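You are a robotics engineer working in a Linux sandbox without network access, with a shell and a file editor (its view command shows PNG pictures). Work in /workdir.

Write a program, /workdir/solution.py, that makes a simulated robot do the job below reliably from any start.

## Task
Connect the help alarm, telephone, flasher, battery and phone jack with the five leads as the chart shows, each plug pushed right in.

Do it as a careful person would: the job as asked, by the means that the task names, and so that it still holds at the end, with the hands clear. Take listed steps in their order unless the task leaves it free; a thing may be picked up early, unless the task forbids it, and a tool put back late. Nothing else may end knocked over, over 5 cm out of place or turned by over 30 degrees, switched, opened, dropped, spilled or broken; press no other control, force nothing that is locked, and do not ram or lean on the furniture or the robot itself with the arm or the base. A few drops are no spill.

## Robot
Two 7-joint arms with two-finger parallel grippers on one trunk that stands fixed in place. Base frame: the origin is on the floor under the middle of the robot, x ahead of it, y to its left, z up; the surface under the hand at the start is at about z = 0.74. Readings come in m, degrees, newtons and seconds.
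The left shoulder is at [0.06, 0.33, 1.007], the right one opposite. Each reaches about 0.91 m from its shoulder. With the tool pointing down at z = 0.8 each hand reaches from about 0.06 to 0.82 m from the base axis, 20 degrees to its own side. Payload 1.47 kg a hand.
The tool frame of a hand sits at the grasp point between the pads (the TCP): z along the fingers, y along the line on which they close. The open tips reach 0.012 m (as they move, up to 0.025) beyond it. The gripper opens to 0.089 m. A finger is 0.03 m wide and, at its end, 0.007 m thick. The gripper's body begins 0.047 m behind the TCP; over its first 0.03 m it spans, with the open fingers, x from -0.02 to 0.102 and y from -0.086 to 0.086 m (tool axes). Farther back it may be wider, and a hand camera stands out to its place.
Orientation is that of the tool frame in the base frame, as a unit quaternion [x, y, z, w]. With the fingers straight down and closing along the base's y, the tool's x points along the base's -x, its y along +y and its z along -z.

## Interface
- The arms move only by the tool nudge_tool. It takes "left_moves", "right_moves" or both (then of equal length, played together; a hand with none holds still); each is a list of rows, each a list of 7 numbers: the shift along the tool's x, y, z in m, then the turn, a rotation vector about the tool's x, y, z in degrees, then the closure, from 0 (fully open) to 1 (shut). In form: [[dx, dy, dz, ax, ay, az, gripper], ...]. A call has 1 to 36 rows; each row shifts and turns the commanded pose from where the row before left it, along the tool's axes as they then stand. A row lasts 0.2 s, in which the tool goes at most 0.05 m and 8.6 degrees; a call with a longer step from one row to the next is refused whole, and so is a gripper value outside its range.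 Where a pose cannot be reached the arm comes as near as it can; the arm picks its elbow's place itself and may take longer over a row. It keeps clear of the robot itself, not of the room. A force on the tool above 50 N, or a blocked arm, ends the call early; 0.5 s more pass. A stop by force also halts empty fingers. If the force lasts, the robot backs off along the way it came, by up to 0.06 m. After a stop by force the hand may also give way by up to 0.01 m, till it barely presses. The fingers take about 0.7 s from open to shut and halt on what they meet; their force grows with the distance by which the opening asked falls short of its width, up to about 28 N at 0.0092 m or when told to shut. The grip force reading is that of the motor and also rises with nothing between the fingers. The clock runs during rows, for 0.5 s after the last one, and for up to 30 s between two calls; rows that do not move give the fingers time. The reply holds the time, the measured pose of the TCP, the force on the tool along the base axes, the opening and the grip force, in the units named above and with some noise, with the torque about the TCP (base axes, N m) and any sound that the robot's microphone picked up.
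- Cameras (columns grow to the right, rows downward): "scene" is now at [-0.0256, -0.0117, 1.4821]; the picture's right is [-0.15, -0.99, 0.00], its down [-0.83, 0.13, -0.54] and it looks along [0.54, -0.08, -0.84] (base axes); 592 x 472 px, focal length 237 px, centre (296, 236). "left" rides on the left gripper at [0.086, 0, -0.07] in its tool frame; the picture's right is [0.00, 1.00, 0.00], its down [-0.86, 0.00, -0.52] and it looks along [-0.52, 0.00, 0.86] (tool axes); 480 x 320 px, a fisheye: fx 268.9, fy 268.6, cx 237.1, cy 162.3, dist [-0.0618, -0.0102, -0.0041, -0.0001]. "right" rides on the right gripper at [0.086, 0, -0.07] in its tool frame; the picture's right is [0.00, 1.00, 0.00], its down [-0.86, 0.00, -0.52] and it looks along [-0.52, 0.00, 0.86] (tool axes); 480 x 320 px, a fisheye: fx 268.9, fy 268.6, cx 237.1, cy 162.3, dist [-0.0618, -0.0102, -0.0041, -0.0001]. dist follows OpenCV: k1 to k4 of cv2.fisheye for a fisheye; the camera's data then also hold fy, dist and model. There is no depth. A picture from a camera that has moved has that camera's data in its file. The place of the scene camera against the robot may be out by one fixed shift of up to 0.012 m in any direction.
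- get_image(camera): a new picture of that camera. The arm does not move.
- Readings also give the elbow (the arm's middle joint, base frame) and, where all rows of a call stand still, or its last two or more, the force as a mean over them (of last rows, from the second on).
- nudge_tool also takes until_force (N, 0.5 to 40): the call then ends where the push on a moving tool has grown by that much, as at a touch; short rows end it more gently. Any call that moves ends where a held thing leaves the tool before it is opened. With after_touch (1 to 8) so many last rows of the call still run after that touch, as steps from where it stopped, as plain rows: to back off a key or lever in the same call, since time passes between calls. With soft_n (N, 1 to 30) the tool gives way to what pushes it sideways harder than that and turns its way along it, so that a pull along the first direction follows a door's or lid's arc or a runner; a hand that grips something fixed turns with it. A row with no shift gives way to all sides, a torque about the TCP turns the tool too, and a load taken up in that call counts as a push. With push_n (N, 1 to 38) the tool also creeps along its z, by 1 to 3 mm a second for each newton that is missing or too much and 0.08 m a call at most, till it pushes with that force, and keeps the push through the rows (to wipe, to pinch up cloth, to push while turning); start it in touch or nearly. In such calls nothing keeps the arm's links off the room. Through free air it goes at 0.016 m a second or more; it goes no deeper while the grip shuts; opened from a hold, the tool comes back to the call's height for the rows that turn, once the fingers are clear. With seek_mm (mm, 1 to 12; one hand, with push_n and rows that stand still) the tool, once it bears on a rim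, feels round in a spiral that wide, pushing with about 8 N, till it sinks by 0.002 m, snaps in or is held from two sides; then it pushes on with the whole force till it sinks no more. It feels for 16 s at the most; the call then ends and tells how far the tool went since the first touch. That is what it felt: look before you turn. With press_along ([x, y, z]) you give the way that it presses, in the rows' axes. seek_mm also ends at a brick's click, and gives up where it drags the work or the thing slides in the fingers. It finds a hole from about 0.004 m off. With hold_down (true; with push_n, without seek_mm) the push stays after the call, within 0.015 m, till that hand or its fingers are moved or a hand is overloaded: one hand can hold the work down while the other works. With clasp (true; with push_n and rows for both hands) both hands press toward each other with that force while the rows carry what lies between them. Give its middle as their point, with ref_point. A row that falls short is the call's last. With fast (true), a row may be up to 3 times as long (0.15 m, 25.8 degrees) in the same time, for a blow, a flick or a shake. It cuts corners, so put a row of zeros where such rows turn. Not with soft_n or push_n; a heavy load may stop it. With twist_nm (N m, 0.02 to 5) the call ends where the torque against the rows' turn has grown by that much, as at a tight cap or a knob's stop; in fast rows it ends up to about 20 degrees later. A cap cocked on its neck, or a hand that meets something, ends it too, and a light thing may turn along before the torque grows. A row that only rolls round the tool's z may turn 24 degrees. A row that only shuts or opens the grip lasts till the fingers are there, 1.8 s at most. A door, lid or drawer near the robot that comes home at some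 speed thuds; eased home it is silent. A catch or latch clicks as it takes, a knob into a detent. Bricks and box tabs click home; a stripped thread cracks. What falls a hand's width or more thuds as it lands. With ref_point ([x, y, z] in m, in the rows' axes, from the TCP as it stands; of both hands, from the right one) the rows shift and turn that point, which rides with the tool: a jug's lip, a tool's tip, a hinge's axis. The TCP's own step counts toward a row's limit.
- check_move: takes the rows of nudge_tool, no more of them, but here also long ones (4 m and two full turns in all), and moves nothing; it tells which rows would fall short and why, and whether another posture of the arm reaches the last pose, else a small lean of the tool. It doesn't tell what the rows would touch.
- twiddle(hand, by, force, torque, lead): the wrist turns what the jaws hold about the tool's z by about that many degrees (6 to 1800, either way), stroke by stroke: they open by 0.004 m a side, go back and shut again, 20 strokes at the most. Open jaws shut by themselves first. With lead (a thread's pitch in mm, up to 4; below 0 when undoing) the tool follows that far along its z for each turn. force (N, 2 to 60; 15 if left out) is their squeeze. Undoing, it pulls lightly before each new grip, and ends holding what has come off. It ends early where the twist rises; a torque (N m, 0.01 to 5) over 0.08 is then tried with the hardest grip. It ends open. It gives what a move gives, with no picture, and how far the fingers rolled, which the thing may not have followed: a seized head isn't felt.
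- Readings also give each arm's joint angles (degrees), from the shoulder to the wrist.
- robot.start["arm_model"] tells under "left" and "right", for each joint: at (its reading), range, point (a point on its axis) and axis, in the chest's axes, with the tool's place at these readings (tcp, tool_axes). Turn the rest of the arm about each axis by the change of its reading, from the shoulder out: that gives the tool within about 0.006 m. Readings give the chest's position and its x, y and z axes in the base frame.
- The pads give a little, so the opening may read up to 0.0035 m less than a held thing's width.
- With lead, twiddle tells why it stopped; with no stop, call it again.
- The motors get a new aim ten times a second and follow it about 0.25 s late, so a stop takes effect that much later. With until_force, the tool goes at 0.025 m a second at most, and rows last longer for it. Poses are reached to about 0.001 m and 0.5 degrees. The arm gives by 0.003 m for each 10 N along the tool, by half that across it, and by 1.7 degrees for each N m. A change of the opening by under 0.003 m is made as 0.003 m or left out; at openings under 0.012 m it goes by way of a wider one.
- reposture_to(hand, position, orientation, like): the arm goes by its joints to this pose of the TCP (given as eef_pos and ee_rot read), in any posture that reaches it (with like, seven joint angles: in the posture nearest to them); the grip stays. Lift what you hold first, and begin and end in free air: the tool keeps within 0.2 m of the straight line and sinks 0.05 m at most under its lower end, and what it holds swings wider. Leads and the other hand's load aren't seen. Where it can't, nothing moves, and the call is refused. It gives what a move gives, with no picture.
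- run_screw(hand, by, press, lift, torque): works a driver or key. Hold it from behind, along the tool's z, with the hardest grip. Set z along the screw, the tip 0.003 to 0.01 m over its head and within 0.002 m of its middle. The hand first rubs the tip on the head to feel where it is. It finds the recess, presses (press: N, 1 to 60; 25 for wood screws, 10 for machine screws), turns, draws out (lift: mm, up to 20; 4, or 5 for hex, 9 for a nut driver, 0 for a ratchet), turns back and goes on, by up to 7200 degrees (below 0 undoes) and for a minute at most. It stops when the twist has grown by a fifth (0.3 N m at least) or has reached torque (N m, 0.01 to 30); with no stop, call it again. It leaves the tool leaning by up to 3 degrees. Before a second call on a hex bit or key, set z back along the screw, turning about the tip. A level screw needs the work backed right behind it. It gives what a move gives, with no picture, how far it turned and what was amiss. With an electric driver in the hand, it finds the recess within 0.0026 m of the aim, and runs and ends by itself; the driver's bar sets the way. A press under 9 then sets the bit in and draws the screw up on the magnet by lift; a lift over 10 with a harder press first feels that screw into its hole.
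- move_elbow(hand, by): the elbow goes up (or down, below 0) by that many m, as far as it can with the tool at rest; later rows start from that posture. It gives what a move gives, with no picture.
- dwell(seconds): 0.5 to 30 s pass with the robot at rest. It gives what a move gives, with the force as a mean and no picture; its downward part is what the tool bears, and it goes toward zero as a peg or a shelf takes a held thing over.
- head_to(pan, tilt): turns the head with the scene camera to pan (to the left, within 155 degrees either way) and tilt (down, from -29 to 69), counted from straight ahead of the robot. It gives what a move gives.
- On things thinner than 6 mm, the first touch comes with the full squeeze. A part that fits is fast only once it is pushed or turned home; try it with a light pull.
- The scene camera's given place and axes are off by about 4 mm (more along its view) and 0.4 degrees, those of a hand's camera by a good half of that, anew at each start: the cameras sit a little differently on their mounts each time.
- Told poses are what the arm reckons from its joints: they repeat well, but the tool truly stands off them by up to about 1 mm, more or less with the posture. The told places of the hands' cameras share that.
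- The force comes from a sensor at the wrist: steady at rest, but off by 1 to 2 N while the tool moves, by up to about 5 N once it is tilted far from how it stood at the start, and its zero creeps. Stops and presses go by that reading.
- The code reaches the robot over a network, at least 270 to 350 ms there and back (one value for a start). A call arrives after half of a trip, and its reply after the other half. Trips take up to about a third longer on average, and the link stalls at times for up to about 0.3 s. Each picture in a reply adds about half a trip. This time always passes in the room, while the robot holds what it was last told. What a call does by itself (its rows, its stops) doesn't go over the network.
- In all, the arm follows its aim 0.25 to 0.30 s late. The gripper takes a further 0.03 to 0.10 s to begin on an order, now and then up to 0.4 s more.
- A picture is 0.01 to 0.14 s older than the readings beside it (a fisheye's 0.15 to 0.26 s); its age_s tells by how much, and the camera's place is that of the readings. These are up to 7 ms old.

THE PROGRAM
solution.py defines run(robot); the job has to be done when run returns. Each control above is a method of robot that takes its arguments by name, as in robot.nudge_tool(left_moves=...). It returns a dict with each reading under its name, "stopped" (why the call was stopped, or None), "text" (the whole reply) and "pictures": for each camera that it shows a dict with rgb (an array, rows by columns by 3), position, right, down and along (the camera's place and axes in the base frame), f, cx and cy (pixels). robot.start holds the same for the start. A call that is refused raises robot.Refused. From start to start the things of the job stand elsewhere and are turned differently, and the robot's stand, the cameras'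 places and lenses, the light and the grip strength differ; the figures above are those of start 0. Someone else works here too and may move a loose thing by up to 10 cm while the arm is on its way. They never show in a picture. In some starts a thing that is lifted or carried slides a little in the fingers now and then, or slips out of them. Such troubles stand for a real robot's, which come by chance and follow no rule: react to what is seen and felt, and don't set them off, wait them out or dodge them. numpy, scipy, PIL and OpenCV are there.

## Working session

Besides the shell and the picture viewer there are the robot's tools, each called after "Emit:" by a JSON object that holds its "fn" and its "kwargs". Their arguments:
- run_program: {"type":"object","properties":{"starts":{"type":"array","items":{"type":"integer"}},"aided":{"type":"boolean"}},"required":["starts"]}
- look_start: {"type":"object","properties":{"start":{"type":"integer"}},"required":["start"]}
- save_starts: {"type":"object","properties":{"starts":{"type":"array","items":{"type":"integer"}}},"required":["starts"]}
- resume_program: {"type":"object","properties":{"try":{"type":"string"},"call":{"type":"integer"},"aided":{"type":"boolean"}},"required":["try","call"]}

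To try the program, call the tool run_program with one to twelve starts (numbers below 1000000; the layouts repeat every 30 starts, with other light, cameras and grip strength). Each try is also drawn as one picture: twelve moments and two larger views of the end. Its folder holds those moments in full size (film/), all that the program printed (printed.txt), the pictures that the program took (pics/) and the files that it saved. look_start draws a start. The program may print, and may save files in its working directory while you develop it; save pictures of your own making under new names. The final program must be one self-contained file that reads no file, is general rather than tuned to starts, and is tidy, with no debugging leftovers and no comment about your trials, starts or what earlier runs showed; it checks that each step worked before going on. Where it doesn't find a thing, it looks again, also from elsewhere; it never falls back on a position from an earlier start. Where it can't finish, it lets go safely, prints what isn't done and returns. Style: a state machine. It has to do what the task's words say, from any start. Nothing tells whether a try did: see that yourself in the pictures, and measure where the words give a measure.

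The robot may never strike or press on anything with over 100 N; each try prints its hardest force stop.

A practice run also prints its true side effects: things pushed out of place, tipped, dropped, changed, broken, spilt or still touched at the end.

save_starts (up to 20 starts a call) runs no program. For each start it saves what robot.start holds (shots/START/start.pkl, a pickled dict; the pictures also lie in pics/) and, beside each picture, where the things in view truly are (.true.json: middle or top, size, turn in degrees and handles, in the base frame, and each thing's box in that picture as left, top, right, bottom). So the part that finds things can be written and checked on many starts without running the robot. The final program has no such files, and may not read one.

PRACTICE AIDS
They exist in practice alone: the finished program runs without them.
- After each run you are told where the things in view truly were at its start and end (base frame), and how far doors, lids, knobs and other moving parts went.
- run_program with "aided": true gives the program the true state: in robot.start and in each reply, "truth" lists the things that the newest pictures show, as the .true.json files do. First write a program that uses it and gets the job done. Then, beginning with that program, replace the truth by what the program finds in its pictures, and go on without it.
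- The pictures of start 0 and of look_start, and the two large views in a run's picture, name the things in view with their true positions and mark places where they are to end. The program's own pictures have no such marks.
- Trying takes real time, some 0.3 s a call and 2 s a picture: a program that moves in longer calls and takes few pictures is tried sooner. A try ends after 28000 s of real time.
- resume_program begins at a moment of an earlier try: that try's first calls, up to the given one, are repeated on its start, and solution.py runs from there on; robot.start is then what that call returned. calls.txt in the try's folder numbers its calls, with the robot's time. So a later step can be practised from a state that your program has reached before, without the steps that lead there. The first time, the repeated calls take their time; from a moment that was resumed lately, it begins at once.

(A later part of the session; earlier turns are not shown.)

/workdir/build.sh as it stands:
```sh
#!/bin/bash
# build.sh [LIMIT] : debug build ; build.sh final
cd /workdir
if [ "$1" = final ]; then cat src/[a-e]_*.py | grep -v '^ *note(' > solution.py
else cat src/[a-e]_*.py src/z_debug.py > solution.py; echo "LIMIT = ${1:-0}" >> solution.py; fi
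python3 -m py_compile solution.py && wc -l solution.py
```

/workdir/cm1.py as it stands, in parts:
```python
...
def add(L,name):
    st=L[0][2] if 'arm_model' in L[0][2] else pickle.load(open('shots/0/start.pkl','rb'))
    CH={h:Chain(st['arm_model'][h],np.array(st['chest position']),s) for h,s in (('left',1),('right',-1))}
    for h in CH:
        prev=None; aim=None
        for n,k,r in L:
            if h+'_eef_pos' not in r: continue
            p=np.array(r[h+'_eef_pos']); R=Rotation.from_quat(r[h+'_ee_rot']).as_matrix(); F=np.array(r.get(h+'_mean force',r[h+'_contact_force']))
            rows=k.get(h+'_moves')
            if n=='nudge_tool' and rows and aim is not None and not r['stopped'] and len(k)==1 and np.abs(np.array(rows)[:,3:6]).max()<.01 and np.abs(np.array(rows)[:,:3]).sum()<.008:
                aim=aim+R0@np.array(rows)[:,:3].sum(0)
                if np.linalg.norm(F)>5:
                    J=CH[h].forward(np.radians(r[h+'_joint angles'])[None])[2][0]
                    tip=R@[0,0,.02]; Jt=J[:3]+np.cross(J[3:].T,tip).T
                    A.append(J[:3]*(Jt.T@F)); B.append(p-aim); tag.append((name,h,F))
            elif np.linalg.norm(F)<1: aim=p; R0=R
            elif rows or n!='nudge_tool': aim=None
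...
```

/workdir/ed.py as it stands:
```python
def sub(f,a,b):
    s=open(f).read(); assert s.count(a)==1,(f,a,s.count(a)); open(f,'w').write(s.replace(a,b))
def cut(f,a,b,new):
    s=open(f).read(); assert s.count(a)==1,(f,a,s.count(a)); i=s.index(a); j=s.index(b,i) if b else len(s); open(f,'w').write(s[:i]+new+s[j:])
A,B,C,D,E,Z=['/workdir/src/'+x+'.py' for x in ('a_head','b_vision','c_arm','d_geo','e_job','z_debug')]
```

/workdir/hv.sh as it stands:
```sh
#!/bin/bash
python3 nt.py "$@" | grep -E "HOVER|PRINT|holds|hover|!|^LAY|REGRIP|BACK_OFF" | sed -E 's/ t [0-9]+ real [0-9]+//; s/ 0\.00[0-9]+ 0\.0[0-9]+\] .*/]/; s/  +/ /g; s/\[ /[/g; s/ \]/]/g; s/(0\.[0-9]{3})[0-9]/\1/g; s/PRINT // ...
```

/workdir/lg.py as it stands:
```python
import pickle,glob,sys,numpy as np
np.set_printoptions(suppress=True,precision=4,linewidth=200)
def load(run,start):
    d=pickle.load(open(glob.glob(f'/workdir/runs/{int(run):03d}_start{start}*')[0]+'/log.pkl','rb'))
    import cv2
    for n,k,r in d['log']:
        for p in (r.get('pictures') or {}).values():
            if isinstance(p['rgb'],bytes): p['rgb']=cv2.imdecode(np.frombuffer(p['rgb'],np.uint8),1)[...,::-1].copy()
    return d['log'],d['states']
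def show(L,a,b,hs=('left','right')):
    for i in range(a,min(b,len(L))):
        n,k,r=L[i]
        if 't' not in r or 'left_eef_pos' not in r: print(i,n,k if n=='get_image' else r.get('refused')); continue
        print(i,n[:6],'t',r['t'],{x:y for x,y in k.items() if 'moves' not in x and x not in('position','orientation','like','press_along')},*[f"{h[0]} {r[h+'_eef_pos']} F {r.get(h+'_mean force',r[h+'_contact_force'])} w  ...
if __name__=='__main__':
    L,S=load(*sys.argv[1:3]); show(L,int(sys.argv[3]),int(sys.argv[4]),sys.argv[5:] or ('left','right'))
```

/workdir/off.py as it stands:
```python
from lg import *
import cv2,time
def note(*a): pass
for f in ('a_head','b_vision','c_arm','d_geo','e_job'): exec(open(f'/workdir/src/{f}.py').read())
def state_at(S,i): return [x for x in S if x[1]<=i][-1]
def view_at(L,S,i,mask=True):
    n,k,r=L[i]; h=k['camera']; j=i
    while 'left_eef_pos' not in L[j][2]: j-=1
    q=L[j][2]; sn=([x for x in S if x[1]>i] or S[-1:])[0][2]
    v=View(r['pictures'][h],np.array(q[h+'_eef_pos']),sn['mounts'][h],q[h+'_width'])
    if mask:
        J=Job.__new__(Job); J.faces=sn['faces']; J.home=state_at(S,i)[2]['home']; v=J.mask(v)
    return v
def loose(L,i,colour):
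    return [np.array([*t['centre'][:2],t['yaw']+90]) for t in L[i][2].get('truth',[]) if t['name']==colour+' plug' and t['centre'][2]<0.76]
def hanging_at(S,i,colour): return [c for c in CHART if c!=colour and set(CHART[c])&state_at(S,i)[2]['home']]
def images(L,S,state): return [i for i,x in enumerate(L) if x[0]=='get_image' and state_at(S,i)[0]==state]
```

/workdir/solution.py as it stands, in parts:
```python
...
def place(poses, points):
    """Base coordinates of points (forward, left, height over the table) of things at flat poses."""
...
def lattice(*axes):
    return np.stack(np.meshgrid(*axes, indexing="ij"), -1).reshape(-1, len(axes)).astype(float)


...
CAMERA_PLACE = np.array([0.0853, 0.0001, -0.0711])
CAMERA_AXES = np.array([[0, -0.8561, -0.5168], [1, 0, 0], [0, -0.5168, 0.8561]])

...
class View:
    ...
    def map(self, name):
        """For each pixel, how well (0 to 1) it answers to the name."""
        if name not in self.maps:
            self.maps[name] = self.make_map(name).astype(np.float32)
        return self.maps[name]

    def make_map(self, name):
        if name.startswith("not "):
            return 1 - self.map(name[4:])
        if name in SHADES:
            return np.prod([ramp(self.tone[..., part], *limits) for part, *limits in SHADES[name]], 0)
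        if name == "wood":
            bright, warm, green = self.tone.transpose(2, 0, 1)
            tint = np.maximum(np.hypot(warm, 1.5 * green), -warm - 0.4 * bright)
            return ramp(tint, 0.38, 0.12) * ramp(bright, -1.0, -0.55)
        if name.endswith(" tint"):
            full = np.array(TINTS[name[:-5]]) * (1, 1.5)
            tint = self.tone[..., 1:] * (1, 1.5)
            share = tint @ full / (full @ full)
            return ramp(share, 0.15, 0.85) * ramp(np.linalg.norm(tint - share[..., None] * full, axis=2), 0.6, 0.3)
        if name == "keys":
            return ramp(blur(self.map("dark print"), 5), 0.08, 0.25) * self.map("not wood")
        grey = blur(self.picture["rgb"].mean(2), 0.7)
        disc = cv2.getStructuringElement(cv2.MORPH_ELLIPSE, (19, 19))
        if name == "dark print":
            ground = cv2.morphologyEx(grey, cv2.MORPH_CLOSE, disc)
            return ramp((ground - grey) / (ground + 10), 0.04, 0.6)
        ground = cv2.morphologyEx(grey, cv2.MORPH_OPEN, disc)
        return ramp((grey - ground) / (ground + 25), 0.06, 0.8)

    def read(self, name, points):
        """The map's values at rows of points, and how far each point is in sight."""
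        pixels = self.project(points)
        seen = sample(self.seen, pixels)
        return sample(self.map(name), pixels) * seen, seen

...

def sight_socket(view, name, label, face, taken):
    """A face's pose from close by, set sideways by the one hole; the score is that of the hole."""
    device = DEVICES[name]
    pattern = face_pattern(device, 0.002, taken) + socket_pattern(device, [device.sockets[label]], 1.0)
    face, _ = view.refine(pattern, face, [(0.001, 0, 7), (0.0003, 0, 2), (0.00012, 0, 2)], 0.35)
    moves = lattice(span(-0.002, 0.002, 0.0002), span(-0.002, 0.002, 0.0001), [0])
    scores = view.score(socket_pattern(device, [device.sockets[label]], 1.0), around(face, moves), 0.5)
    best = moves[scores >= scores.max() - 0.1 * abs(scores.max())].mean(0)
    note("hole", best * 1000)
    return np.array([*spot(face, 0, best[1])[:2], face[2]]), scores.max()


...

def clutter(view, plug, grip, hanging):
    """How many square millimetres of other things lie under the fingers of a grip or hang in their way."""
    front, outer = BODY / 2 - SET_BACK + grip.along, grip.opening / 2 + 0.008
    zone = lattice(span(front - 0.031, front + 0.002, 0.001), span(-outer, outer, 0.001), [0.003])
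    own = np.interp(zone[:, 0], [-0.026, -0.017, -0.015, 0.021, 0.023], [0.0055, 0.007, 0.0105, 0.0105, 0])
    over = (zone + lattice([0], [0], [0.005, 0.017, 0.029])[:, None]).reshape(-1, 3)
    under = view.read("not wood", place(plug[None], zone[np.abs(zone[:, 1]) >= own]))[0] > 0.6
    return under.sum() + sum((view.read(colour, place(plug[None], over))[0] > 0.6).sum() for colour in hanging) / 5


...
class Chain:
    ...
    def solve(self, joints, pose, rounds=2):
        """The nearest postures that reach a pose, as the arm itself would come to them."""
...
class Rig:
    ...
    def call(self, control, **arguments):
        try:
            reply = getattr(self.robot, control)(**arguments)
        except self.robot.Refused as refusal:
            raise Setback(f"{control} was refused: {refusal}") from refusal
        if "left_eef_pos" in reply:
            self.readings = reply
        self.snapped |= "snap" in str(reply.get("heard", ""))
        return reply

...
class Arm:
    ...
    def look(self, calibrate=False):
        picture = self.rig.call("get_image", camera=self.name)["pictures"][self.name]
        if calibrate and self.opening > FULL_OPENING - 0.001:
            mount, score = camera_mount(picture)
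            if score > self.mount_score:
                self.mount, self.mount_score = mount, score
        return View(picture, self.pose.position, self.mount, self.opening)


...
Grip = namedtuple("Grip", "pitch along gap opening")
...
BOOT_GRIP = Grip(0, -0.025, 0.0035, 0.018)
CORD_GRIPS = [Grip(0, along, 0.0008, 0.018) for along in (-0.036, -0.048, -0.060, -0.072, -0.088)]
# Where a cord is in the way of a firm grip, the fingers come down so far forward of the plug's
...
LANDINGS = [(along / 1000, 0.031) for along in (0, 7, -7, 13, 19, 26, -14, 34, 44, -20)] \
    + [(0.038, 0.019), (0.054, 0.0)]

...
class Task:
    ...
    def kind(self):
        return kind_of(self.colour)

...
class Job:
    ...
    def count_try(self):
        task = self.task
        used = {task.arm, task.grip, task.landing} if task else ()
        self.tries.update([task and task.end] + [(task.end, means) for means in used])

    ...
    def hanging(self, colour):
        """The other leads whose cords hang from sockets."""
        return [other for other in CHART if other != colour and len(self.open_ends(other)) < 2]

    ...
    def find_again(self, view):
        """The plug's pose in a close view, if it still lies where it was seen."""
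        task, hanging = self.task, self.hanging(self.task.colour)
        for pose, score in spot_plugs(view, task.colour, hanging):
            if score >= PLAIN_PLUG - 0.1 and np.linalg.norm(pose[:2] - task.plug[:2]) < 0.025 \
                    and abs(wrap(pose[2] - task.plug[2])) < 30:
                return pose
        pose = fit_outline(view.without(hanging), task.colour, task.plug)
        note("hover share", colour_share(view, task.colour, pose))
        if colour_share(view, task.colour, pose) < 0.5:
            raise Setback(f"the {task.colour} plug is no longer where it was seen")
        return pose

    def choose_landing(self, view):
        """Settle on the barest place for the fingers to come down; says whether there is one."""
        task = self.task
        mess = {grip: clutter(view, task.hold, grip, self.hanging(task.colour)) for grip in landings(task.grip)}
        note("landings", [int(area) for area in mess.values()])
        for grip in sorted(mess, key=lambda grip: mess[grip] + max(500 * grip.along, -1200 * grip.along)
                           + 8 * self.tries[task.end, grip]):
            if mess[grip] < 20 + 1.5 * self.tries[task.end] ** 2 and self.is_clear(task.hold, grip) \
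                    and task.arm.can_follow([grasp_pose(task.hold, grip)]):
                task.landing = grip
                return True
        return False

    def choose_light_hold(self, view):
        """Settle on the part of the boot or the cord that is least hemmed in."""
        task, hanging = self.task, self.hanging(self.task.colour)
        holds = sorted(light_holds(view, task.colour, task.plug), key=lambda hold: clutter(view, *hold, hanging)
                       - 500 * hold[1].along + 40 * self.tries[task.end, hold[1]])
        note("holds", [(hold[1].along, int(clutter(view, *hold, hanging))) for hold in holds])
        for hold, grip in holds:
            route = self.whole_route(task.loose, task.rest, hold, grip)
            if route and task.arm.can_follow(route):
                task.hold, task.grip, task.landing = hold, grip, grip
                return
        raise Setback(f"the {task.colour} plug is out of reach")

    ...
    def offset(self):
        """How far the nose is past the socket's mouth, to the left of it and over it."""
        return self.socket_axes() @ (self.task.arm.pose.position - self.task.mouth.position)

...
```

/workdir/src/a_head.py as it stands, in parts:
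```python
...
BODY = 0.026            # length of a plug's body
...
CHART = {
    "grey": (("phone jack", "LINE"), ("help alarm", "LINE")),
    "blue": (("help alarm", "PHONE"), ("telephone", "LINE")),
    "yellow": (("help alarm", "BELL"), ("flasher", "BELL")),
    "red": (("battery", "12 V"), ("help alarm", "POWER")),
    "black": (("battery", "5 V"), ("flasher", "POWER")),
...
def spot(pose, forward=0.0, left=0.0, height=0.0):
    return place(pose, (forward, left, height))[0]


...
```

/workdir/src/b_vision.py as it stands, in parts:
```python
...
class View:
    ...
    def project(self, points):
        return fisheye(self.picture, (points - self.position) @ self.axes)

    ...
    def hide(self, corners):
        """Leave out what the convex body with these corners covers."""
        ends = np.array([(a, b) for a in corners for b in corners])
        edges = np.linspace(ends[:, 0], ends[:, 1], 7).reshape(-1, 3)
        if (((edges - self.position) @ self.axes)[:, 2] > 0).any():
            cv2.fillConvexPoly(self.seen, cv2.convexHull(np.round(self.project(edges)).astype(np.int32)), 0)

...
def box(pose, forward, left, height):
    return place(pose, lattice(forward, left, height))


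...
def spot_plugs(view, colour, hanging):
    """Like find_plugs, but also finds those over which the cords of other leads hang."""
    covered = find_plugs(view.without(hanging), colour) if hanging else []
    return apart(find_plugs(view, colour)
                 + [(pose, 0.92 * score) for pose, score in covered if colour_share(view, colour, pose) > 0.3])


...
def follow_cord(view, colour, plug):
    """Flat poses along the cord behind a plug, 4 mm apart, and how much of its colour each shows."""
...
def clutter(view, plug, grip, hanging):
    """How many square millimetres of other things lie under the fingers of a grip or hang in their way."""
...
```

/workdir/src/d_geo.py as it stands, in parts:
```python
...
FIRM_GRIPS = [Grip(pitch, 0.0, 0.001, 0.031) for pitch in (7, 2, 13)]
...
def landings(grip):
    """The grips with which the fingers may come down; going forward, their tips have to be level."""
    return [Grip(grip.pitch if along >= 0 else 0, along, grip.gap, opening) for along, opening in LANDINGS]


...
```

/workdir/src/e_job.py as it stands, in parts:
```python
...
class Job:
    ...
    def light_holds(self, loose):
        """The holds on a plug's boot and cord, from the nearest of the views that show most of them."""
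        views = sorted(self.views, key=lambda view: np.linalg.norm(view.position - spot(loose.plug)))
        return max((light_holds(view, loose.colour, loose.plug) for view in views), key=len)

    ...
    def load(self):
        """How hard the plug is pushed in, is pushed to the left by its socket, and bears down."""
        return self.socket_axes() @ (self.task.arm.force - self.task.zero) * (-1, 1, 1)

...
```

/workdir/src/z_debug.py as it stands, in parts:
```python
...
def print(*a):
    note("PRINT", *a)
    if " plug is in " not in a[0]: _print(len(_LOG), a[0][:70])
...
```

```bash
cd /workdir; cat > ev8.py <<'E'
from off import *
ims=[]
for run,s in [a.split(':') for a in sys.argv[1:]]:
    L,S=load(run,s)
    for i in images(L,S,'hover'):
        t=state_at(S,i)[2]['task']; c=t['colour']; v=view_at(L,S,i); hang=[o for o in CHART if o!=c]
        f=[p for p,sc in spot_plugs(v,c,hanging_at(S,i,c)) if np.linalg.norm(p[:2]-t['plug'][:2])<0.025 and sc>0.5]
        if not f: print(s,i,c,'none'); continue
        p=f[0]; v.hide(box(p,[BODY/2,0.030],[-0.008,0.008],[0.001,0.012]))
        print(s,i,c,[int(clutter(v,p,g,hang)) for g in landings(FIRM_GRIPS[0])],[int(clutter(v,*h,hang)) for h in light_holds(v,c,p)])
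        cord,sh=follow_cord(v,c,p); im=np.clip(v.picture['rgb'][...,::-1]*1.5,0,255).astype(np.uint8).copy()
        for q,z in zip(cord[::2],sh[::2]): cv2.circle(im,tuple(v.project(spot(q,0,0,.003)).round().astype(int).tolist()),1,(0,255,0) if z>.35 else (255,0,255),-1)
        im=im[::-1,::-1][60:,110:370].copy(); cv2.putText(im,f'{s}:{i}',(5,20),0,0.6,(0,255,255),2); ims.append(im)
while len(ims)%6: ims.append(ims[0]*0)
cv2.imwrite('v/a.png',np.vstack([np.hstack(ims[i:i+6]) for i in range(0,len(ims),6)]))
E
sed -i 's/J.mask(v)$/v=J.mask(v)/' off.py; python3 ev8.py 11:31 11:34
```

```text
31 12 red [0, 0, 0, 0, 0, 0, 0, 0, 0, 0, 0, 0] [0, 0, 0, 0, 0, 0]
31 46 red [6, 17, 1, 28, 43, 79, 0, 142, 233, 0, 38, 0] [0, 0, 0, 0, 0, 0]
31 80 red [0, 0, 0, 0, 0, 0, 0, 0, 0, 0, 0, 0] [0, 0, 0, 0, 0, 0]
31 121 black [265, 287, 232, 299, 299, 295, 198, 288, 274, 163, 210, 0] [7, 0, 0, 0, 0, 0]
31 126 black [230, 192, 214, 151, 106, 51, 177, 0, 0, 137, 0, 0] [5, 0, 0, 0, 0, 0]
31 146 black [0, 0, 0, 0, 0, 0, 0, 0, 0, 0, 0, 0] [0, 2, 85, 187, 221, 93]
31 177 black [2, 1, 3, 0, 0, 0, 3, 0, 0, 2, 0, 0] [2, 0, 0, 0, 0, 0]
31 209 blue [16, 10, 19, 7, 4, 2, 20, 0, 0, 20, 0, 0] [12, 9, 7, 6, 9, 7]
31 230 blue [13, 10, 27, 7, 5, 2, 134, 0, 0, 233, 0, 0] [178, 239, 141, 26, 5, 4]
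34 13 red [0, 0, 0, 0, 0, 0, 0, 0, 0, 0, 0, 0] [0, 0, 0, 0, 0, 0]
34 45 red [0, 0, 0, 0, 0, 0, 0, 0, 0, 0, 0, 0] [0, 0, 0, 64, 260, 344]
34 84 red [0, 0, 0, 0, 0, 0, 0, 0, 0, 0, 0, 0] [0, 0, 0, 0, 0, 0]
34 145 black [48, 8, 120, 1, 0, 0, 240, 0, 0, 334, 0, 0] [218, 220, 68, 0, 0, 0]
34 150 black [21, 1, 83, 0, 0, 0, 166, 0, 0, 307, 0, 0] [207, 215, 124, 0, 0, 0]
34 171 black [0, 0, 0, 0, 0, 0, 14, 0, 0, 51, 0, 0] [65, 205, 367, 413, 395, 198]
34 210 black [0, 0, 0, 0, 0, 0, 0, 0, 0, 0, 0, 0] [0, 0, 0, 0, 0, 0]
34 244 black [311, 253, 344, 132, 69, 1, 294, 0, 0, 232, 0, 0] [99, 96, 159, 271, 257, 165]
34 250 black [326, 270, 357, 146, 86, 6, 297, 0, 0, 240, 0, 0] [100, 97, 158, 267, 256, 169]
```

View /workdir/v/a.png

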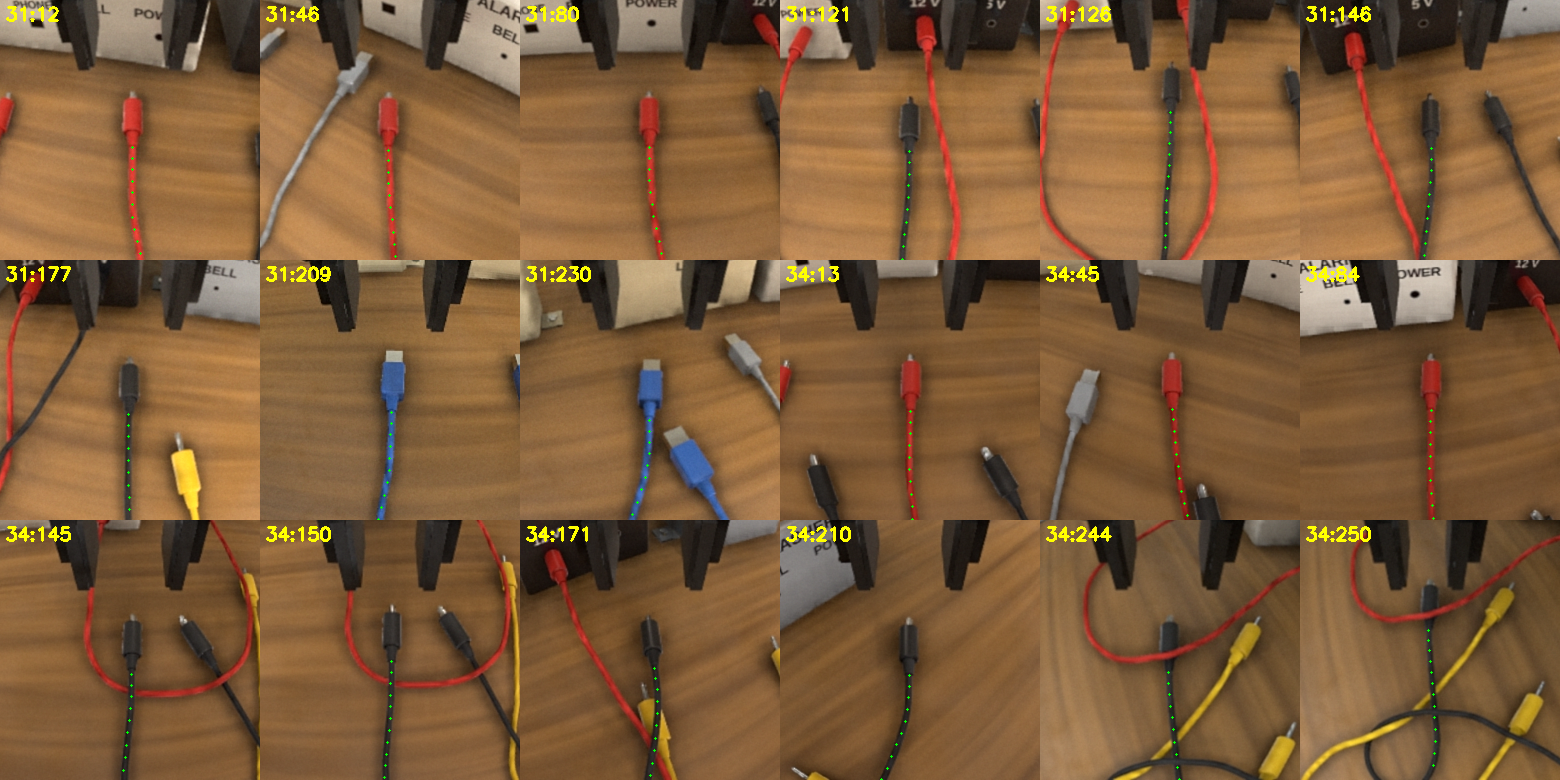

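```bash
cd /workdir; python3 - <<'E'
from ed import *
sub(B,'''        if name == "keys":''','''        if name.endswith(" cord"):
            return cv2.morphologyEx(self.map(name[:-5]), cv2.MORPH_OPEN, np.ones((3, 3)))
        if name == "keys":''')
sub(B,"def clutter(view, plug, grip, hanging):","def clutter(view, colour, plug, grip):")
sub(B,'''    over = (zone + lattice([0], [0], [0.005, 0.017, 0.029])[:, None]).reshape(-1, 3)
    under = view.read("not wood", place(plug[None], zone[np.abs(zone[:, 1]) >= own]))[0] > 0.6
    return under.sum() + sum((view.read(colour, place(plug[None], over))[0] > 0.6).sum() for colour in hanging) / 5
''','''    under = place(plug[None], zone[np.abs(zone[:, 1]) >= own])
    over = place(plug, zone) + lattice([0], [0], [0.005, 0.017, 0.029])[:, None]
    return (view.read("not wood", under)[0] > 0.6).sum() \\
        + sum((view.read(f"{other} cord", over)[0] > 0.6).sum() for other in CHART if other != colour) / 5
''')
sub(D,"[(0.038, 0.019), (0.054, 0.0)]","[(0.038, 0.019), (0.054, 0.0), (-0.027, 0.017)]\nNOTCH = Grip(0, -0.012, 0.0, 0.002)     # a cord that lies here, behind the body, cannot be shoved forward")
sub(E,'''        mess = {grip: clutter(view, task.hold, grip, self.hanging(task.colour)) for grip in landings(task.grip)}
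''','''        caught = clutter(view, task.colour, task.hold, NOTCH)
        mess = {grip: clutter(view, task.colour, task.hold, grip) + caught * (grip.along < -0.02)
                for grip in landings(task.grip)}
''')
sub(E,'''        task, hanging = self.task, self.hanging(self.task.colour)
        holds = sorted(light_holds(view, task.colour, task.plug), key=lambda hold: clutter(view, *hold, hanging)
''','''        task = self.task
        holds = sorted(light_holds(view, task.colour, task.plug), key=lambda hold: clutter(view, task.colour, *hold)
''')
sub(E,"int(clutter(view, *hold, hanging))","int(clutter(view, task.colour, *hold))")
sub('ev8.py',"clutter(v,p,g,hang)","clutter(v,c,p,g)"); sub('ev8.py',"clutter(v,*h,hang)","clutter(v,c,*h)")
E
python3 ev8.py 11:31 | tail -6; ./build.sh 0
cat > fake.py <<'E'
# kinematic fake robot that replays pictures; only to catch coding errors
import pickle,sys,numpy as np,lg
from scipy.spatial.transform import Rotation as R
import os; os.makedirs('/tmp/fk',exist_ok=True); src=open('solution.py').read(); L,S=lg.load(11,31); os.chdir('/tmp/fk')
G={'__name__':'sol'}; import types; m=types.ModuleType('sol'); sys.modules['sol']=m; G=m.__dict__; exec(src,G)
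class F:
    class Refused(Exception): pass
    def __init__(s): s.start=L[0][2]; s.r={k:v for k,v in s.start.items() if k!='pictures'}; s.n=0
    def nudge_tool(s,**k):
        for h in('left','right'):
            for row in k.get(h+'_moves',[]):
                assert np.linalg.norm(row[:3])<=.05 and np.linalg.norm(row[3:6])<=8.6
                r=R.from_quat(s.r[h+'_ee_rot']); s.r[h+'_eef_pos']=list(s.r[h+'_eef_pos']+r.apply(row[:3])); s.r[h+'_ee_rot']=list((r*R.from_rotvec(row[3:6],degrees=True)).as_quat())
                a=getattr(J.rig,h); s.r[h+'_joint angles']=np.degrees(a.chain.solve(np.radians(s.r[h+'_joint angles'])[None],G['Pose'](np.array(s.r[h+'_eef_pos']),R.from_quat(s.r[h+'_ee_rot']).as_matrix()))[0])
                t=J.task; s.r[h+'_width']=max(.089*(1-row[6]),0 if not t else .003 if t.grip in G['CORD_GRIPS'] else t.kind.width)
        r=dict(s.r); t=J.task
        if G['_STATES'][-1][0]=='push':
            d=J.offset()[0]; r[t.arm.name+'_contact_force']=[-max(0,d)*(1000 if t.regrips or t.colour!='blue' else 4000),0,0]
            if d>.009: r['heard']='snap'
        return r
    def reposture_to(s,hand,position,orientation,like):
        s.r[hand+'_eef_pos']=position; s.r[hand+'_ee_rot']=orientation; s.r[hand+'_joint angles']=like; return dict(s.r)
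    def get_image(s,camera):
        j={'left':4,'right':5}[camera]+3*int(abs(R.from_quat(s.r[camera+'_ee_rot']).as_matrix()[2,2])>.99); p=dict(L[j][2]['pictures'][camera])
        ax=R.from_quat(s.r[camera+'_ee_rot']).as_matrix()@G['CAMERA_AXES']; p['right'],p['down'],p['along']=ax.T
        return {'pictures':{camera:p}}
Job=G['Job']; FF=pickle.load(open('/workdir/faces012.pkl','rb'))[31]
def ld(s,n,v): s.faces[n]=FF[n]; return True
Job.locate_device=ld; fa=Job.find_again
def f2(s,v):
    try: fa(s,v)
    except G['Setback']: pass
    return s.task.plug.copy()
Job.find_again=f2; G['sight_socket']=lambda v,n,l,f,t:(f,1); G['filled']=lambda *a:1; G['slide']=lambda *a:(0,0)
J=Job(G['_Robot'](F())); J.run(); print(len(J.home),len(G['_LOG']),G['Counter'](s[0] for s in G['_STATES']))
E
time python3 fake.py 2>&1 | tail -22
```

```text
31 121 black [265, 287, 232, 299, 299, 295, 198, 288, 274, 163, 210, 0, 3] [7, 0, 0, 0, 0, 0]
31 126 black [230, 192, 214, 151, 106, 51, 177, 0, 0, 137, 0, 0, 2] [5, 0, 0, 0, 0, 0]
31 146 black [0, 0, 0, 0, 0, 0, 0, 0, 0, 0, 0, 0, 0] [0, 2, 85, 187, 221, 93]
31 177 black [0, 0, 0, 0, 0, 0, 0, 0, 0, 0, 0, 0, 0] [0, 0, 0, 0, 0, 0]
31 209 blue [1, 0, 1, 0, 0, 0, 1, 0, 0, 1, 0, 0, 1] [0, 0, 0, 0, 0, 0]
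31 230 blue [0, 0, 13, 0, 0, 0, 120, 0, 0, 218, 0, 0, 167] [161, 223, 132, 21, 0, 0]
1785 solution.py
1281 HOLD: the left hand found no hold on the help alarm
1289 BACK_OFF: the blue plug did not find its socket
1354 HOLD: the left hand found no hold on the help alarm
1362 BACK_OFF: the blue plug did not find its socket
1376 CHOOSE: no way is seen for the blue plug
1402 CHOOSE: no way is seen for the blue plug
1428 CHOOSE: no way is seen for the blue plug
1537 DETOUR: the blue plug cannot be drawn out
1551 DETOUR: the blue plug cannot be drawn out
1565 DETOUR: the blue plug cannot be drawn out
1625 HOLD: the left hand found no hold on the help alarm
1633 BACK_OFF: the blue plug did not find its socket
1698 HOLD: the left hand found no hold on the help alarm
1706 BACK_OFF: the blue plug did not find its socket
1771 HOLD: the left hand found no hold on the help alarm
1779 BACK_OFF: the blue plug did not find its socket
1793 CHOOSE: no way is seen for the blue plug
1799 CHOOSE: no way is seen for the blue plug
1799 not done: the grey lead is not in LINE of the phone jack
1799 not done: the blue lead is not in PHONE of the help alarm
1799 not done: the blue lead is not in LINE of the telephone
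7 1799 Counter({'hover': 83, 'survey': 53, 'choose': 53, 'land': 45, 'pick': 45, 'carry': 45, 'detour': 38, 'lay': 32, 'align': 24, 'push': 13, 'recover': 12, 'hold': 11, 'seat': 7, 'release': 7, 'back_off': 6, 'finish': 1})
real	3m36.285s
user	3m35.693s
sys	0m3.916s
```

Emit:
{"fn": "run_program", "kwargs": {"starts": [92,88,34], "aided": true}}

```text
start 92: the program ran to its end; ended at 852 s after 404 calls; force stops 0; side effects: none; picture: runs/014_start92/film.png
truly, at the start (base frame, m): grey lead middle [0.311, 0.195, 0.744]; grey plug middle [0.402, 0.286, 0.746], turned -65.0 degrees; grey plug middle [0.446, 0.197, 0.746], turned -68.0 degrees; blue lead middle [0.255, 0.454, 0.743]; blue plug middle [0.387, 0.459, 0.746], turned -110.0 degrees; blue plug middle [0.352, 0.365, 0.746], turned -110.0 degrees; yellow lead middle [0.266, -0.247, 0.742]; yellow plug middle [0.362, -0.155, 0.746], turned -68.0 degrees; yellow plug middle [0.399, -0.247, 0.746], turned -68.0 degrees; red lead middle [0.298, 0.124, 0.743]; red plug middle [0.43, 0.128, 0.747], turned -108.0 degrees; red plug middle [0.393, 0.035, 0.746], turned -111.0 degrees; black lead middle [0.301, -0.06, 0.743]; black plug middle [0.422, -0.01, 0.746], turned -90.0 degrees; black plug middle [0.422, -0.11, 0.746], turned -90.0 degrees; backup power pack middle [0.614, -0.049, 0.784], turned -80.0 degrees
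truly, at the end (base frame, m): grey lead middle [0.423, 0.311, 0.77]; grey plug middle [0.477, 0.497, 0.776], turned -85.0 degrees; grey plug middle [0.498, 0.215, 0.776], turned -85.0 degrees; blue lead middle [0.368, 0.241, 0.757]; blue plug middle [0.467, 0.345, 0.776], turned -82.0 degrees; blue plug middle [0.502, 0.164, 0.776], turned -86.0 degrees; yellow lead middle [0.421, -0.047, 0.757]; yellow plug middle [0.506, 0.112, 0.776], turned -85.0 degrees; yellow plug middle [0.527, -0.193, 0.776], turned -87.0 degrees; red lead middle [0.433, 0.076, 0.759]; red plug middle [0.506, 0.061, 0.776], turned -89.0 degrees; red plug middle [0.517, -0.037, 0.776], turned -81.0 degrees; black lead middle [0.411, -0.178, 0.757]; black plug middle [0.527, -0.092, 0.776], turned -80.0 degrees; black plug middle [0.529, -0.249, 0.776], turned -86.0 degrees; big button telephone middle [0.553, 0.357, 0.795], turned -83.0 degrees
home 10 calls 405 real 2153

start 88: the program ran to its end; ended at 1218 s after 571 calls; force stops 1, the hardest at 99 N; side effects: none; picture: runs/014_start88/film.png
truly, at the start (base frame, m): grey lead middle [0.452, 0.128, 0.743]; grey plug middle [0.567, 0.196, 0.746], turned -81.0 degrees; grey plug middle [0.579, 0.096, 0.747], turned -76.0 degrees; blue lead middle [0.436, 0.25, 0.743]; blue plug middle [0.527, 0.345, 0.746], turned -65.0 degrees; blue plug middle [0.569, 0.255, 0.746], turned -66.0 degrees; yellow lead middle [0.603, -0.281, 0.743]; yellow plug middle [0.735, -0.266, 0.746], turned -106.0 degrees; yellow plug middle [0.708, -0.363, 0.746], turned -106.0 degrees; red lead middle [0.504, 0.026, 0.743]; red plug middle [0.628, 0.071, 0.746], turned -93.0 degrees; red plug middle [0.622, -0.03, 0.746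], turned -94.0 degrees; black lead middle [0.508, -0.041, 0.744]; black plug middle [0.626, 0.015, 0.746], turned -87.0 degrees; black plug middle [0.632, -0.085, 0.746], turned -87.0 degrees; big button telephone middle [0.72, 0.274, 0.795], turned -78.0 degrees
truly, at the end (base frame, m): grey lead middle [0.541, 0.232, 0.76]; grey plug middle [0.605, 0.398, 0.776], turned -79.0 degrees; grey plug middle [0.668, 0.115, 0.776], turned -71.0 degrees; blue lead middle [0.548, 0.136, 0.756]; blue plug middle [0.635, 0.256, 0.776], turned -78.0 degrees; blue plug middle [0.685, 0.066, 0.776], turned -72.0 degrees; yellow lead middle [0.631, -0.154, 0.765]; yellow plug middle [0.702, 0.016, 0.776], turned -71.0 degrees; yellow plug middle [0.75, -0.278, 0.776], turned -78.0 degrees; red lead middle [0.619, -0.147, 0.756]; red plug middle [0.717, -0.034, 0.775], turned -69.0 degrees; red plug middle [0.705, -0.125, 0.776], turned -74.0 degrees; black lead middle [0.636, -0.235, 0.758]; black plug middle [0.72, -0.178, 0.776], turned -76.0 degrees; black plug middle [0.76, -0.334, 0.776], turned -78.0 degrees; backup power pack middle [0.803, -0.127, 0.784], turned -75.0 degrees
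25 HOLD: the right hand found no hold on the help alarm
383 REGRIP: the fingers do not hold the yellow plug alone (0.0000 m)
498 PICK: the blue plug does not stay between the fingers
home 10 calls 572 real 3450

start 34: the program ran to its end; ended at 1216 s after 578 calls; force stops 0; side effects: none; picture: runs/014_start34/film.png
truly, at the start (base frame, m): grey lead middle [0.41, 0.15, 0.743]; grey plug middle [0.543, 0.199, 0.746], turned -86.0 degrees; grey plug middle [0.521, 0.103, 0.746], turned -86.0 degrees; blue lead middle [0.446, 0.37, 0.743]; blue plug middle [0.578, 0.372, 0.746], turned -111.0 degrees; blue plug middle [0.542, 0.279, 0.746], turned -112.0 degrees; yellow lead middle [0.367, -0.174, 0.743]; yellow plug middle [0.495, -0.165, 0.746], turned -108.0 degrees; yellow plug middle [0.472, -0.261, 0.746], turned -112.0 degrees; red lead middle [0.416, 0.018, 0.743]; red plug middle [0.541, 0.043, 0.746], turned -100.0 degrees; red plug middle [0.528, -0.054, 0.746], turned -101.0 degrees; black lead middle [0.337, -0.061, 0.741]; black plug middle [0.461, 0.011, 0.746], turned -77.0 degrees; black plug middle [0.449, -0.094, 0.747], turned -77.0 degrees; backup power pack middle [0.713, -0.196, 0.784], turned -95.0 degrees
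truly, at the end (base frame, m): grey lead middle [0.568, 0.242, 0.757]; grey plug middle [0.673, 0.37, 0.776], turned -98.0 degrees; grey plug middle [0.66, 0.084, 0.776], turned -98.0 degrees; blue lead middle [0.535, 0.122, 0.757]; blue plug middle [0.652, 0.214, 0.776], turned -81.0 degrees; blue plug middle [0.653, 0.033, 0.776], turned -98.0 degrees; yellow lead middle [0.523, -0.164, 0.76]; yellow plug middle [0.648, -0.02, 0.776], turned -96.0 degrees; yellow plug middle [0.589, -0.317, 0.776], turned -97.0 degrees; red lead middle [0.516, -0.109, 0.755]; red plug middle [0.639, -0.071, 0.776], turned -97.0 degrees; red plug middle [0.63, -0.162, 0.776], turned -94.0 degrees; black lead middle [0.511, -0.234, 0.761]; black plug middle [0.624, -0.217, 0.776], turned -95.0 degrees; black plug middle [0.579, -0.372, 0.776], turned -98.0 degrees; big button telephone middle [0.737, 0.228, 0.795], turned -81.0 degrees
114 BACK_OFF: the black plug did not find its socket
291 PICK: the fingers do not hold the yellow plug alone (0.0037 m)
532 BACK_OFF: the grey plug did not find its socket
579 in doubt: the black plug did not snap into 5 V of the battery
home 10 calls 579 real 3470
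```

```bash
cd /workdir; cp -r src bak/src_014; du -sh runs/014*; python3 nt.py 14 88 0 45 | cut -c1-220; python3 lg.py 14 88 18 27 | cut -c1-330; python3 - <<'E'
from lg import *
L,S=load(14,88)
for i in range(20,25):
    if 'text' in L[i][2] and L[i][0]!='get_image': print(i,L[i][1] if L[i][0]=='reposture_to' else '',L[i][2]['stopped'],L[i][2]['right_joint angles'],L[i][2]['right_elbow'],L[i][2]['left_elbow'])
E
```

```text
37M	runs/014_start34
39M	runs/014_start88
31M	runs/014_start92
SURVEY call 1 t 0 real 0
  9 order [[grey hel 2.23] [yellow fla 2.29] [red bat 2.90] [black fla 3.30] [black bat 3.44] [blue tel 3.98] [grey pho 4.11] [blue hel 4.85] [red hel 5.10] [yellow hel 5.34]]
HOVER call 9 t 8 real 22 grey [help alarm LINE] left [ 0.5809  0.0926 16.4   ] None [7 0.0000 0.0010 0.0310] 0.0000 [  26.   14.    1.  100.   -6.   61. -134.]
  13 hover [-0.0021  0.0021 -2.1   ]
  13 landings [170 114 222 67 28 5 253 0 0 265 0 0 199]
LAND call 13 t 21 real 36
  15 ! nudge_tool [row 8 l changed]
  15 land [7 0.0340 0.0010 0.0310] 0.0003
  17 centre [-8.85 -0.85] -5.10 0.75 1.00
  19 centre [-2.1136  0.25  ] -3.14 0.76 1.00
  20 grip 0.0153 0.0011
  24 align [0.0017 0.0002 0.    ] 0.88 [0 0.0000]
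HOLD call 24 t 48 real 121
  25 ! refused reposture_to it found no way there; nothing moved
  25 ! hold failed
  25 PRINT HOLD: the right hand found no hold on the help alarm
  26 align [-0.  0.  0.] 0.87 [0 0.0000]
    push -3.0:0,1,0 | 0.4:4,2,2 | 1.4:5,1,2 | 1.9:6,1,2 | 4.6:6,1,0 | 5.5:11,3,4 | 6.8:16,6,9 | 11.3:15,4,11* | 11.7:20,6,13*
  38 PRINT the grey plug is in LINE of the help alarm
SURVEY call 38 t 70 real 178
18 get_image {'camera': 'left'}
19 nudge_ t 37.8 {} l [0.5622, 0.0902, 0.7686] F [-0.59, 0.25, -0.12] w 0.0153 r [0.46, -0.1903, 1.0] F [0.07, 0.13, 0.21] w 0.0888  
20 get_image {'camera': 'left'}
21 nudge_ t 40.8 {'until_force': 4.0} l [0.5406, 0.085, 0.7738] F [-0.43, 0.3, -0.24] w 0.0153 r [0.46, -0.1903, 1.0] F [0.11, 0.16, 0.18] w 0.0888  
22 nudge_ t 48.3 {'until_force': 4.0} l [0.6272, 0.107, 0.7982] F [-0.58, 0.0, -0.31] w 0.0153 r [0.4599, -0.1903, 1.0] F [0.07, 0.11, 0.24] w 0.0888  
23 get_image {'camera': 'left'}
24 reposture_to it found no way there; nothing moved
25 get_image {'camera': 'left'}
26 nudge_ t 52.6 {} l [0.6447, 0.1126, 0.7989] F [-0.89, 0.46, -0.22] w 0.0147 r [0.46, -0.1903, 1.0] F [0.04, 0.06, 0.29] w 0.0888  
21  None [75.7, -16.8, -51.0, 122.0, -14.1, 69.1, -148.9] [0.0861, -0.3919, 1.297] [0.2209, 0.252, 1.2449]
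22  None [75.7, -16.8, -51.0, 122.0, -14.1, 69.1, -148.9] [0.0861, -0.3919, 1.297] [0.2559, 0.252, 1.2171]
```

```bash
cd /workdir; grep -n "passed its limit\|blocked" runs/014_start*/notes.txt | cut -c1-400; python3 nt.py 14 88 45 600 | grep -v "order\|^SURVEY\|^LAND\| hover \| grip \|align\|^HOLD\| hold \[" | sed -E 's/ t [0-9]+ real [0-9]+//; s/ 0\.00[0-9]+ 0\.0[0-9]+\] [0-9.]+ \[.*/]/; s/  +/ /g; s/\[ /[/g; s/ \]/]/g; s/(0\.[0-9]{3})[0-9]/\1/g; s/PRINT //; s/ call//' | cut -c1-200 | grep -v "plug is in\|land \[7 0.000 "
```

```text
runs/014_start88/notes.txt:323:  310 ! nudge_tool stopped in row 5 (left hand): the force on the tool passed its limit at 99 N (the readings are from after the stop) (hand on the other arm); the commanded pose is now the measured one None
HOVER 47 red [battery 12 V] right [0.621 -0.030 -3.5] None [7 0.000]
 51 landings [0 0 0 0 0 0 0 0 0 0 0 0 0]
 54 centre [0.642 -0.285] -0.000 0.80 1.00
 push -2.9:-0,-0,-0 | 2.0:1,-0,-1 | 3.3:3,-1,0 | 5.0:7,-1,1 | 6.2:12,-2,2 | 8.3:14,-2,2 | 11.2:14,-1,1* | 11.4:20,-1,3*
HOVER 91 yellow [flasher BELL] right [0.705 -0.360 -17.5] None [7 0.000]
 95 landings [0 0 0 0 0 0 0 0 0 0 0 0 2]
 98 centre [-0.454 -1.1364] 0.82 0.73 0.97
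 push -3.4:-0,-0,-0 | 2.4:0,-0,-0 | 4.0:2,-1,-1 | 6.0:4,-2,-1 | 9.0:5,-2,0 | 10.4:9,-1,1 | 13.2:8,-1,-0 | 15.0:11,-2,1* | 15.4:22,-0,3*
HOVER 123 black [flasher POWER] right [0.631 -0.085 0.7] [0.667 -0.190 12.96] [7 0.000]
 127 landings [0 0 0 0 0 0 0 0 0 0 0 0 0]
 130 centre [-1. 0.] 0.000 0.81 1.00
LAY 133
HOVER 145 black [flasher POWER] right [0.667 -0.188 -24.5] [0.541 -0.178 40.96] [7 0.000]
 149 landings [0 0 0 0 0 0 0 0 0 0 0 0 0]
 151 land [7 0.007 0.001 0.031] 0.000
 153 centre [-0.916 0.458] 0.000 0.80 0.99
LAY 156
HOVER 167 black [flasher POWER] right [0.570 -0.205 2.3] [0.667 -0.190 12.96] [7 0.000]
 171 landings [200 263 129 310 342 346 60 336 316 31 186 0 61]
 173 land [7 0.054 0.001 0.000] -0.000
 176 centre [1.6364 -0.] 0.000 0.81 1.00
LAY 179
HOVER 191 black [flasher POWER] right [0.671 -0.176 39.2] None [2 0.000]
 195 landings [0 0 0 0 0 0 0 3 9 15 9 0 58]
 197 land [2 0.000 0.001 0.031] -0.000
 198 centre [0.136 -0.636] -1.36 0.78 0.99
 push -3.5:0,0,0 | 2.1:-0,0,0 | 4.2:-0,0,0 | 5.8:6,2,2 | 7.3:10,2,4 | 7.6:17,3,5 | 7.8:23,4,6
REGRIP 211
 push 8.0:32,5,9 | 7.0:0,-0,-0 | 8.0:6,2,2 | 9.3:10,3,2 | 10.6:15,3,3 | 14.2:13,2,1* | 15.0:19,3,2* | 15.2:27,4,4*
HOVER 232 black [battery 5 V] right [0.634 -0.006 58.3] None [7 0.000]
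 237 landings [0 0 0 0 0 0 0 0 0 0 0 0 0]
 240 centre [2.2143 -0.142] -1.29 0.81 0.97
 push -3.3:-0,0,-0 | 1.5:1,1,-0 | 2.9:4,2,1 | 4.5:7,1,1 | 5.5:10,1,3 | 6.7:16,1,4 | 10.1:14,1,2* | 11.3:17,1,2* | 11.7:25,1,4*
HOVER 277 red [help alarm POWER] left [0.560 0.034 101.3] None [7 0.000]
 282 landings [270 192 323 148 85 27 286 2 0 233 0 0 160]
 284 land [7 0.034 0.001 0.031] -0.000
 286 centre [-2.5 -6.] 9.00 0.78 0.98
 push -3.3:-0,-0,0 | 2.5:0,-0,0 | 4.3:1,1,1 | 6.9:3,2,1 | 11.3:9,9,1* | 12.8:12,10,3*
 310 ! nudge_tool [row 5 l passed its limit at 99]
HOVER 320 yellow [help alarm BELL] right [0.733 -0.265 -16.8] [0.598 -0.062 19.54] [0 -0.036]
 324 holds [[-0.025 0] [-0.036 0] [-0.048 0] [-0.060 0] [-0.072 0] [-0.088 0]]
 326 land [0 -0.036 0.000 0.018] 0.001
LAY 329
HOVER 341 yellow [help alarm BELL] left [0.609 -0.031 54.5] None [7 0.000]
 346 landings [0 0 0 0 0 0 0 0 0 0 0 0 0]
 349 centre [-3.5 1.2917] 4.75 0.73 0.83
 push -2.6:-0,-0,-0 | 1.9:-0,-0,-0 | 2.7:2,0,1 | 2.8:5,2,2 | 3.0:9,4,3 | 6.1:8,2,3 | 6.5:11,3,3 | 6.9:14,4,3 | 7.4:20,6,4 | 7.6:23,5,3
REGRIP 372
 push 7.8:26,6,3 | 10.8:0,1,0 | 11.4:6,4,2 | 12.1:8,4,3 | 13.0:11,4,2
 380 ! nudge_tool stopped in row 3 (left hand): the held thing left the tool; the commanded pose is now the measured one None
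REGRIP 380
 push 23.5:8,3,4
 383 REGRIP: the fingers do not hold the yellow plug alone (0.000 m)
RECOVER 383
HOVER 396 yellow [help alarm BELL] left [0.686 -0.000 29.2] None [7 0.000]
 401 landings [0 0 0 0 0 0 0 0 0 0 0 0 0]
 403 land [7 0.007 0.001 0.031] -0.000
 405 centre [-2.2917 1.7083] 4.25 0.76 0.97
 push -3.1:-0,-0,-0 | 0.3:5,4,3 | 0.8:6,4,3 | 3.1:4,1,1 | 4.2:8,3,1 | 5.1:11,3,2 | 5.9:14,4,3 | 9.6:13,3,1* | 10.1:16,3,0*
HOVER 440 blue [help alarm PHONE] left [0.567 0.252 24.] None [7 0.000]
 445 landings [0 0 0 0 0 0 0 0 0 0 0 0 0]
 448 centre [-3.125 -0.] 0.000 0.77 1.00
 450 centre [-1.9231 -0.153] 0.000 0.77 1.00
 push -3.2:0,-0,0 | 1.0:3,0,1 | 2.4:4,1,2 | 3.9:4,1,0 | 4.9:7,2,1 | 6.2:10,4,2 | 8.3:11,3,1 | 10.8:12,2,1* | 11.1:14,3,2*
HOVER 486 blue [telephone LINE] left [0.529 0.337 69.] None [7 0.000]
 490 landings [0 0 0 0 0 0 0 0 0 0 0 0 0]
 493 centre [-3.4091 0.75] 1.50 0.76 1.00
 495 centre [4.75 0.25] 0.000 0.76 1.00
 497 centre [-4.2609 0.195] 0.52 0.77 1.00
 498 PICK: the blue plug does not stay between the fingers
RECOVER 498
HOVER 508 blue [telephone LINE] left [0.529 0.337 70.] None [7 0.000]
 512 landings [0 0 0 0 0 0 0 0 0 0 0 0 0]
 514 land [7 0.007 0.001 0.031] -0.000
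 516 centre [-4.371 0.483] 1.74 0.75 1.00
 518 centre [1.1667 0.2] 0.60 0.77 1.00
 push -3.3:0,-0,-0 | 0.4:5,-0,1 | 2.7:4,-0,1 | 3.6:7,0,2 | 4.9:11,2,6 | 8.3:13,2,7* | 9.8:17,2,11*
HOVER 541 grey [phone jack LINE] left [0.57 0.187 65.5] None [7 0.000]
 545 landings [0 0 0 1 6 13 0 27 55 0 18 23 0]
 548 centre [-6.8182 0.863] 3.00 0.71 1.00
 push -2.8:0,0,-0 | 1.6:1,-0,-1 | 3.3:3,1,0 | 6.2:4,1,1 | 7.7:7,1,1 | 9.7:8,0,1 | 12.5:9,1,2* | 12.6:14,1,2*
FINISH 572
```

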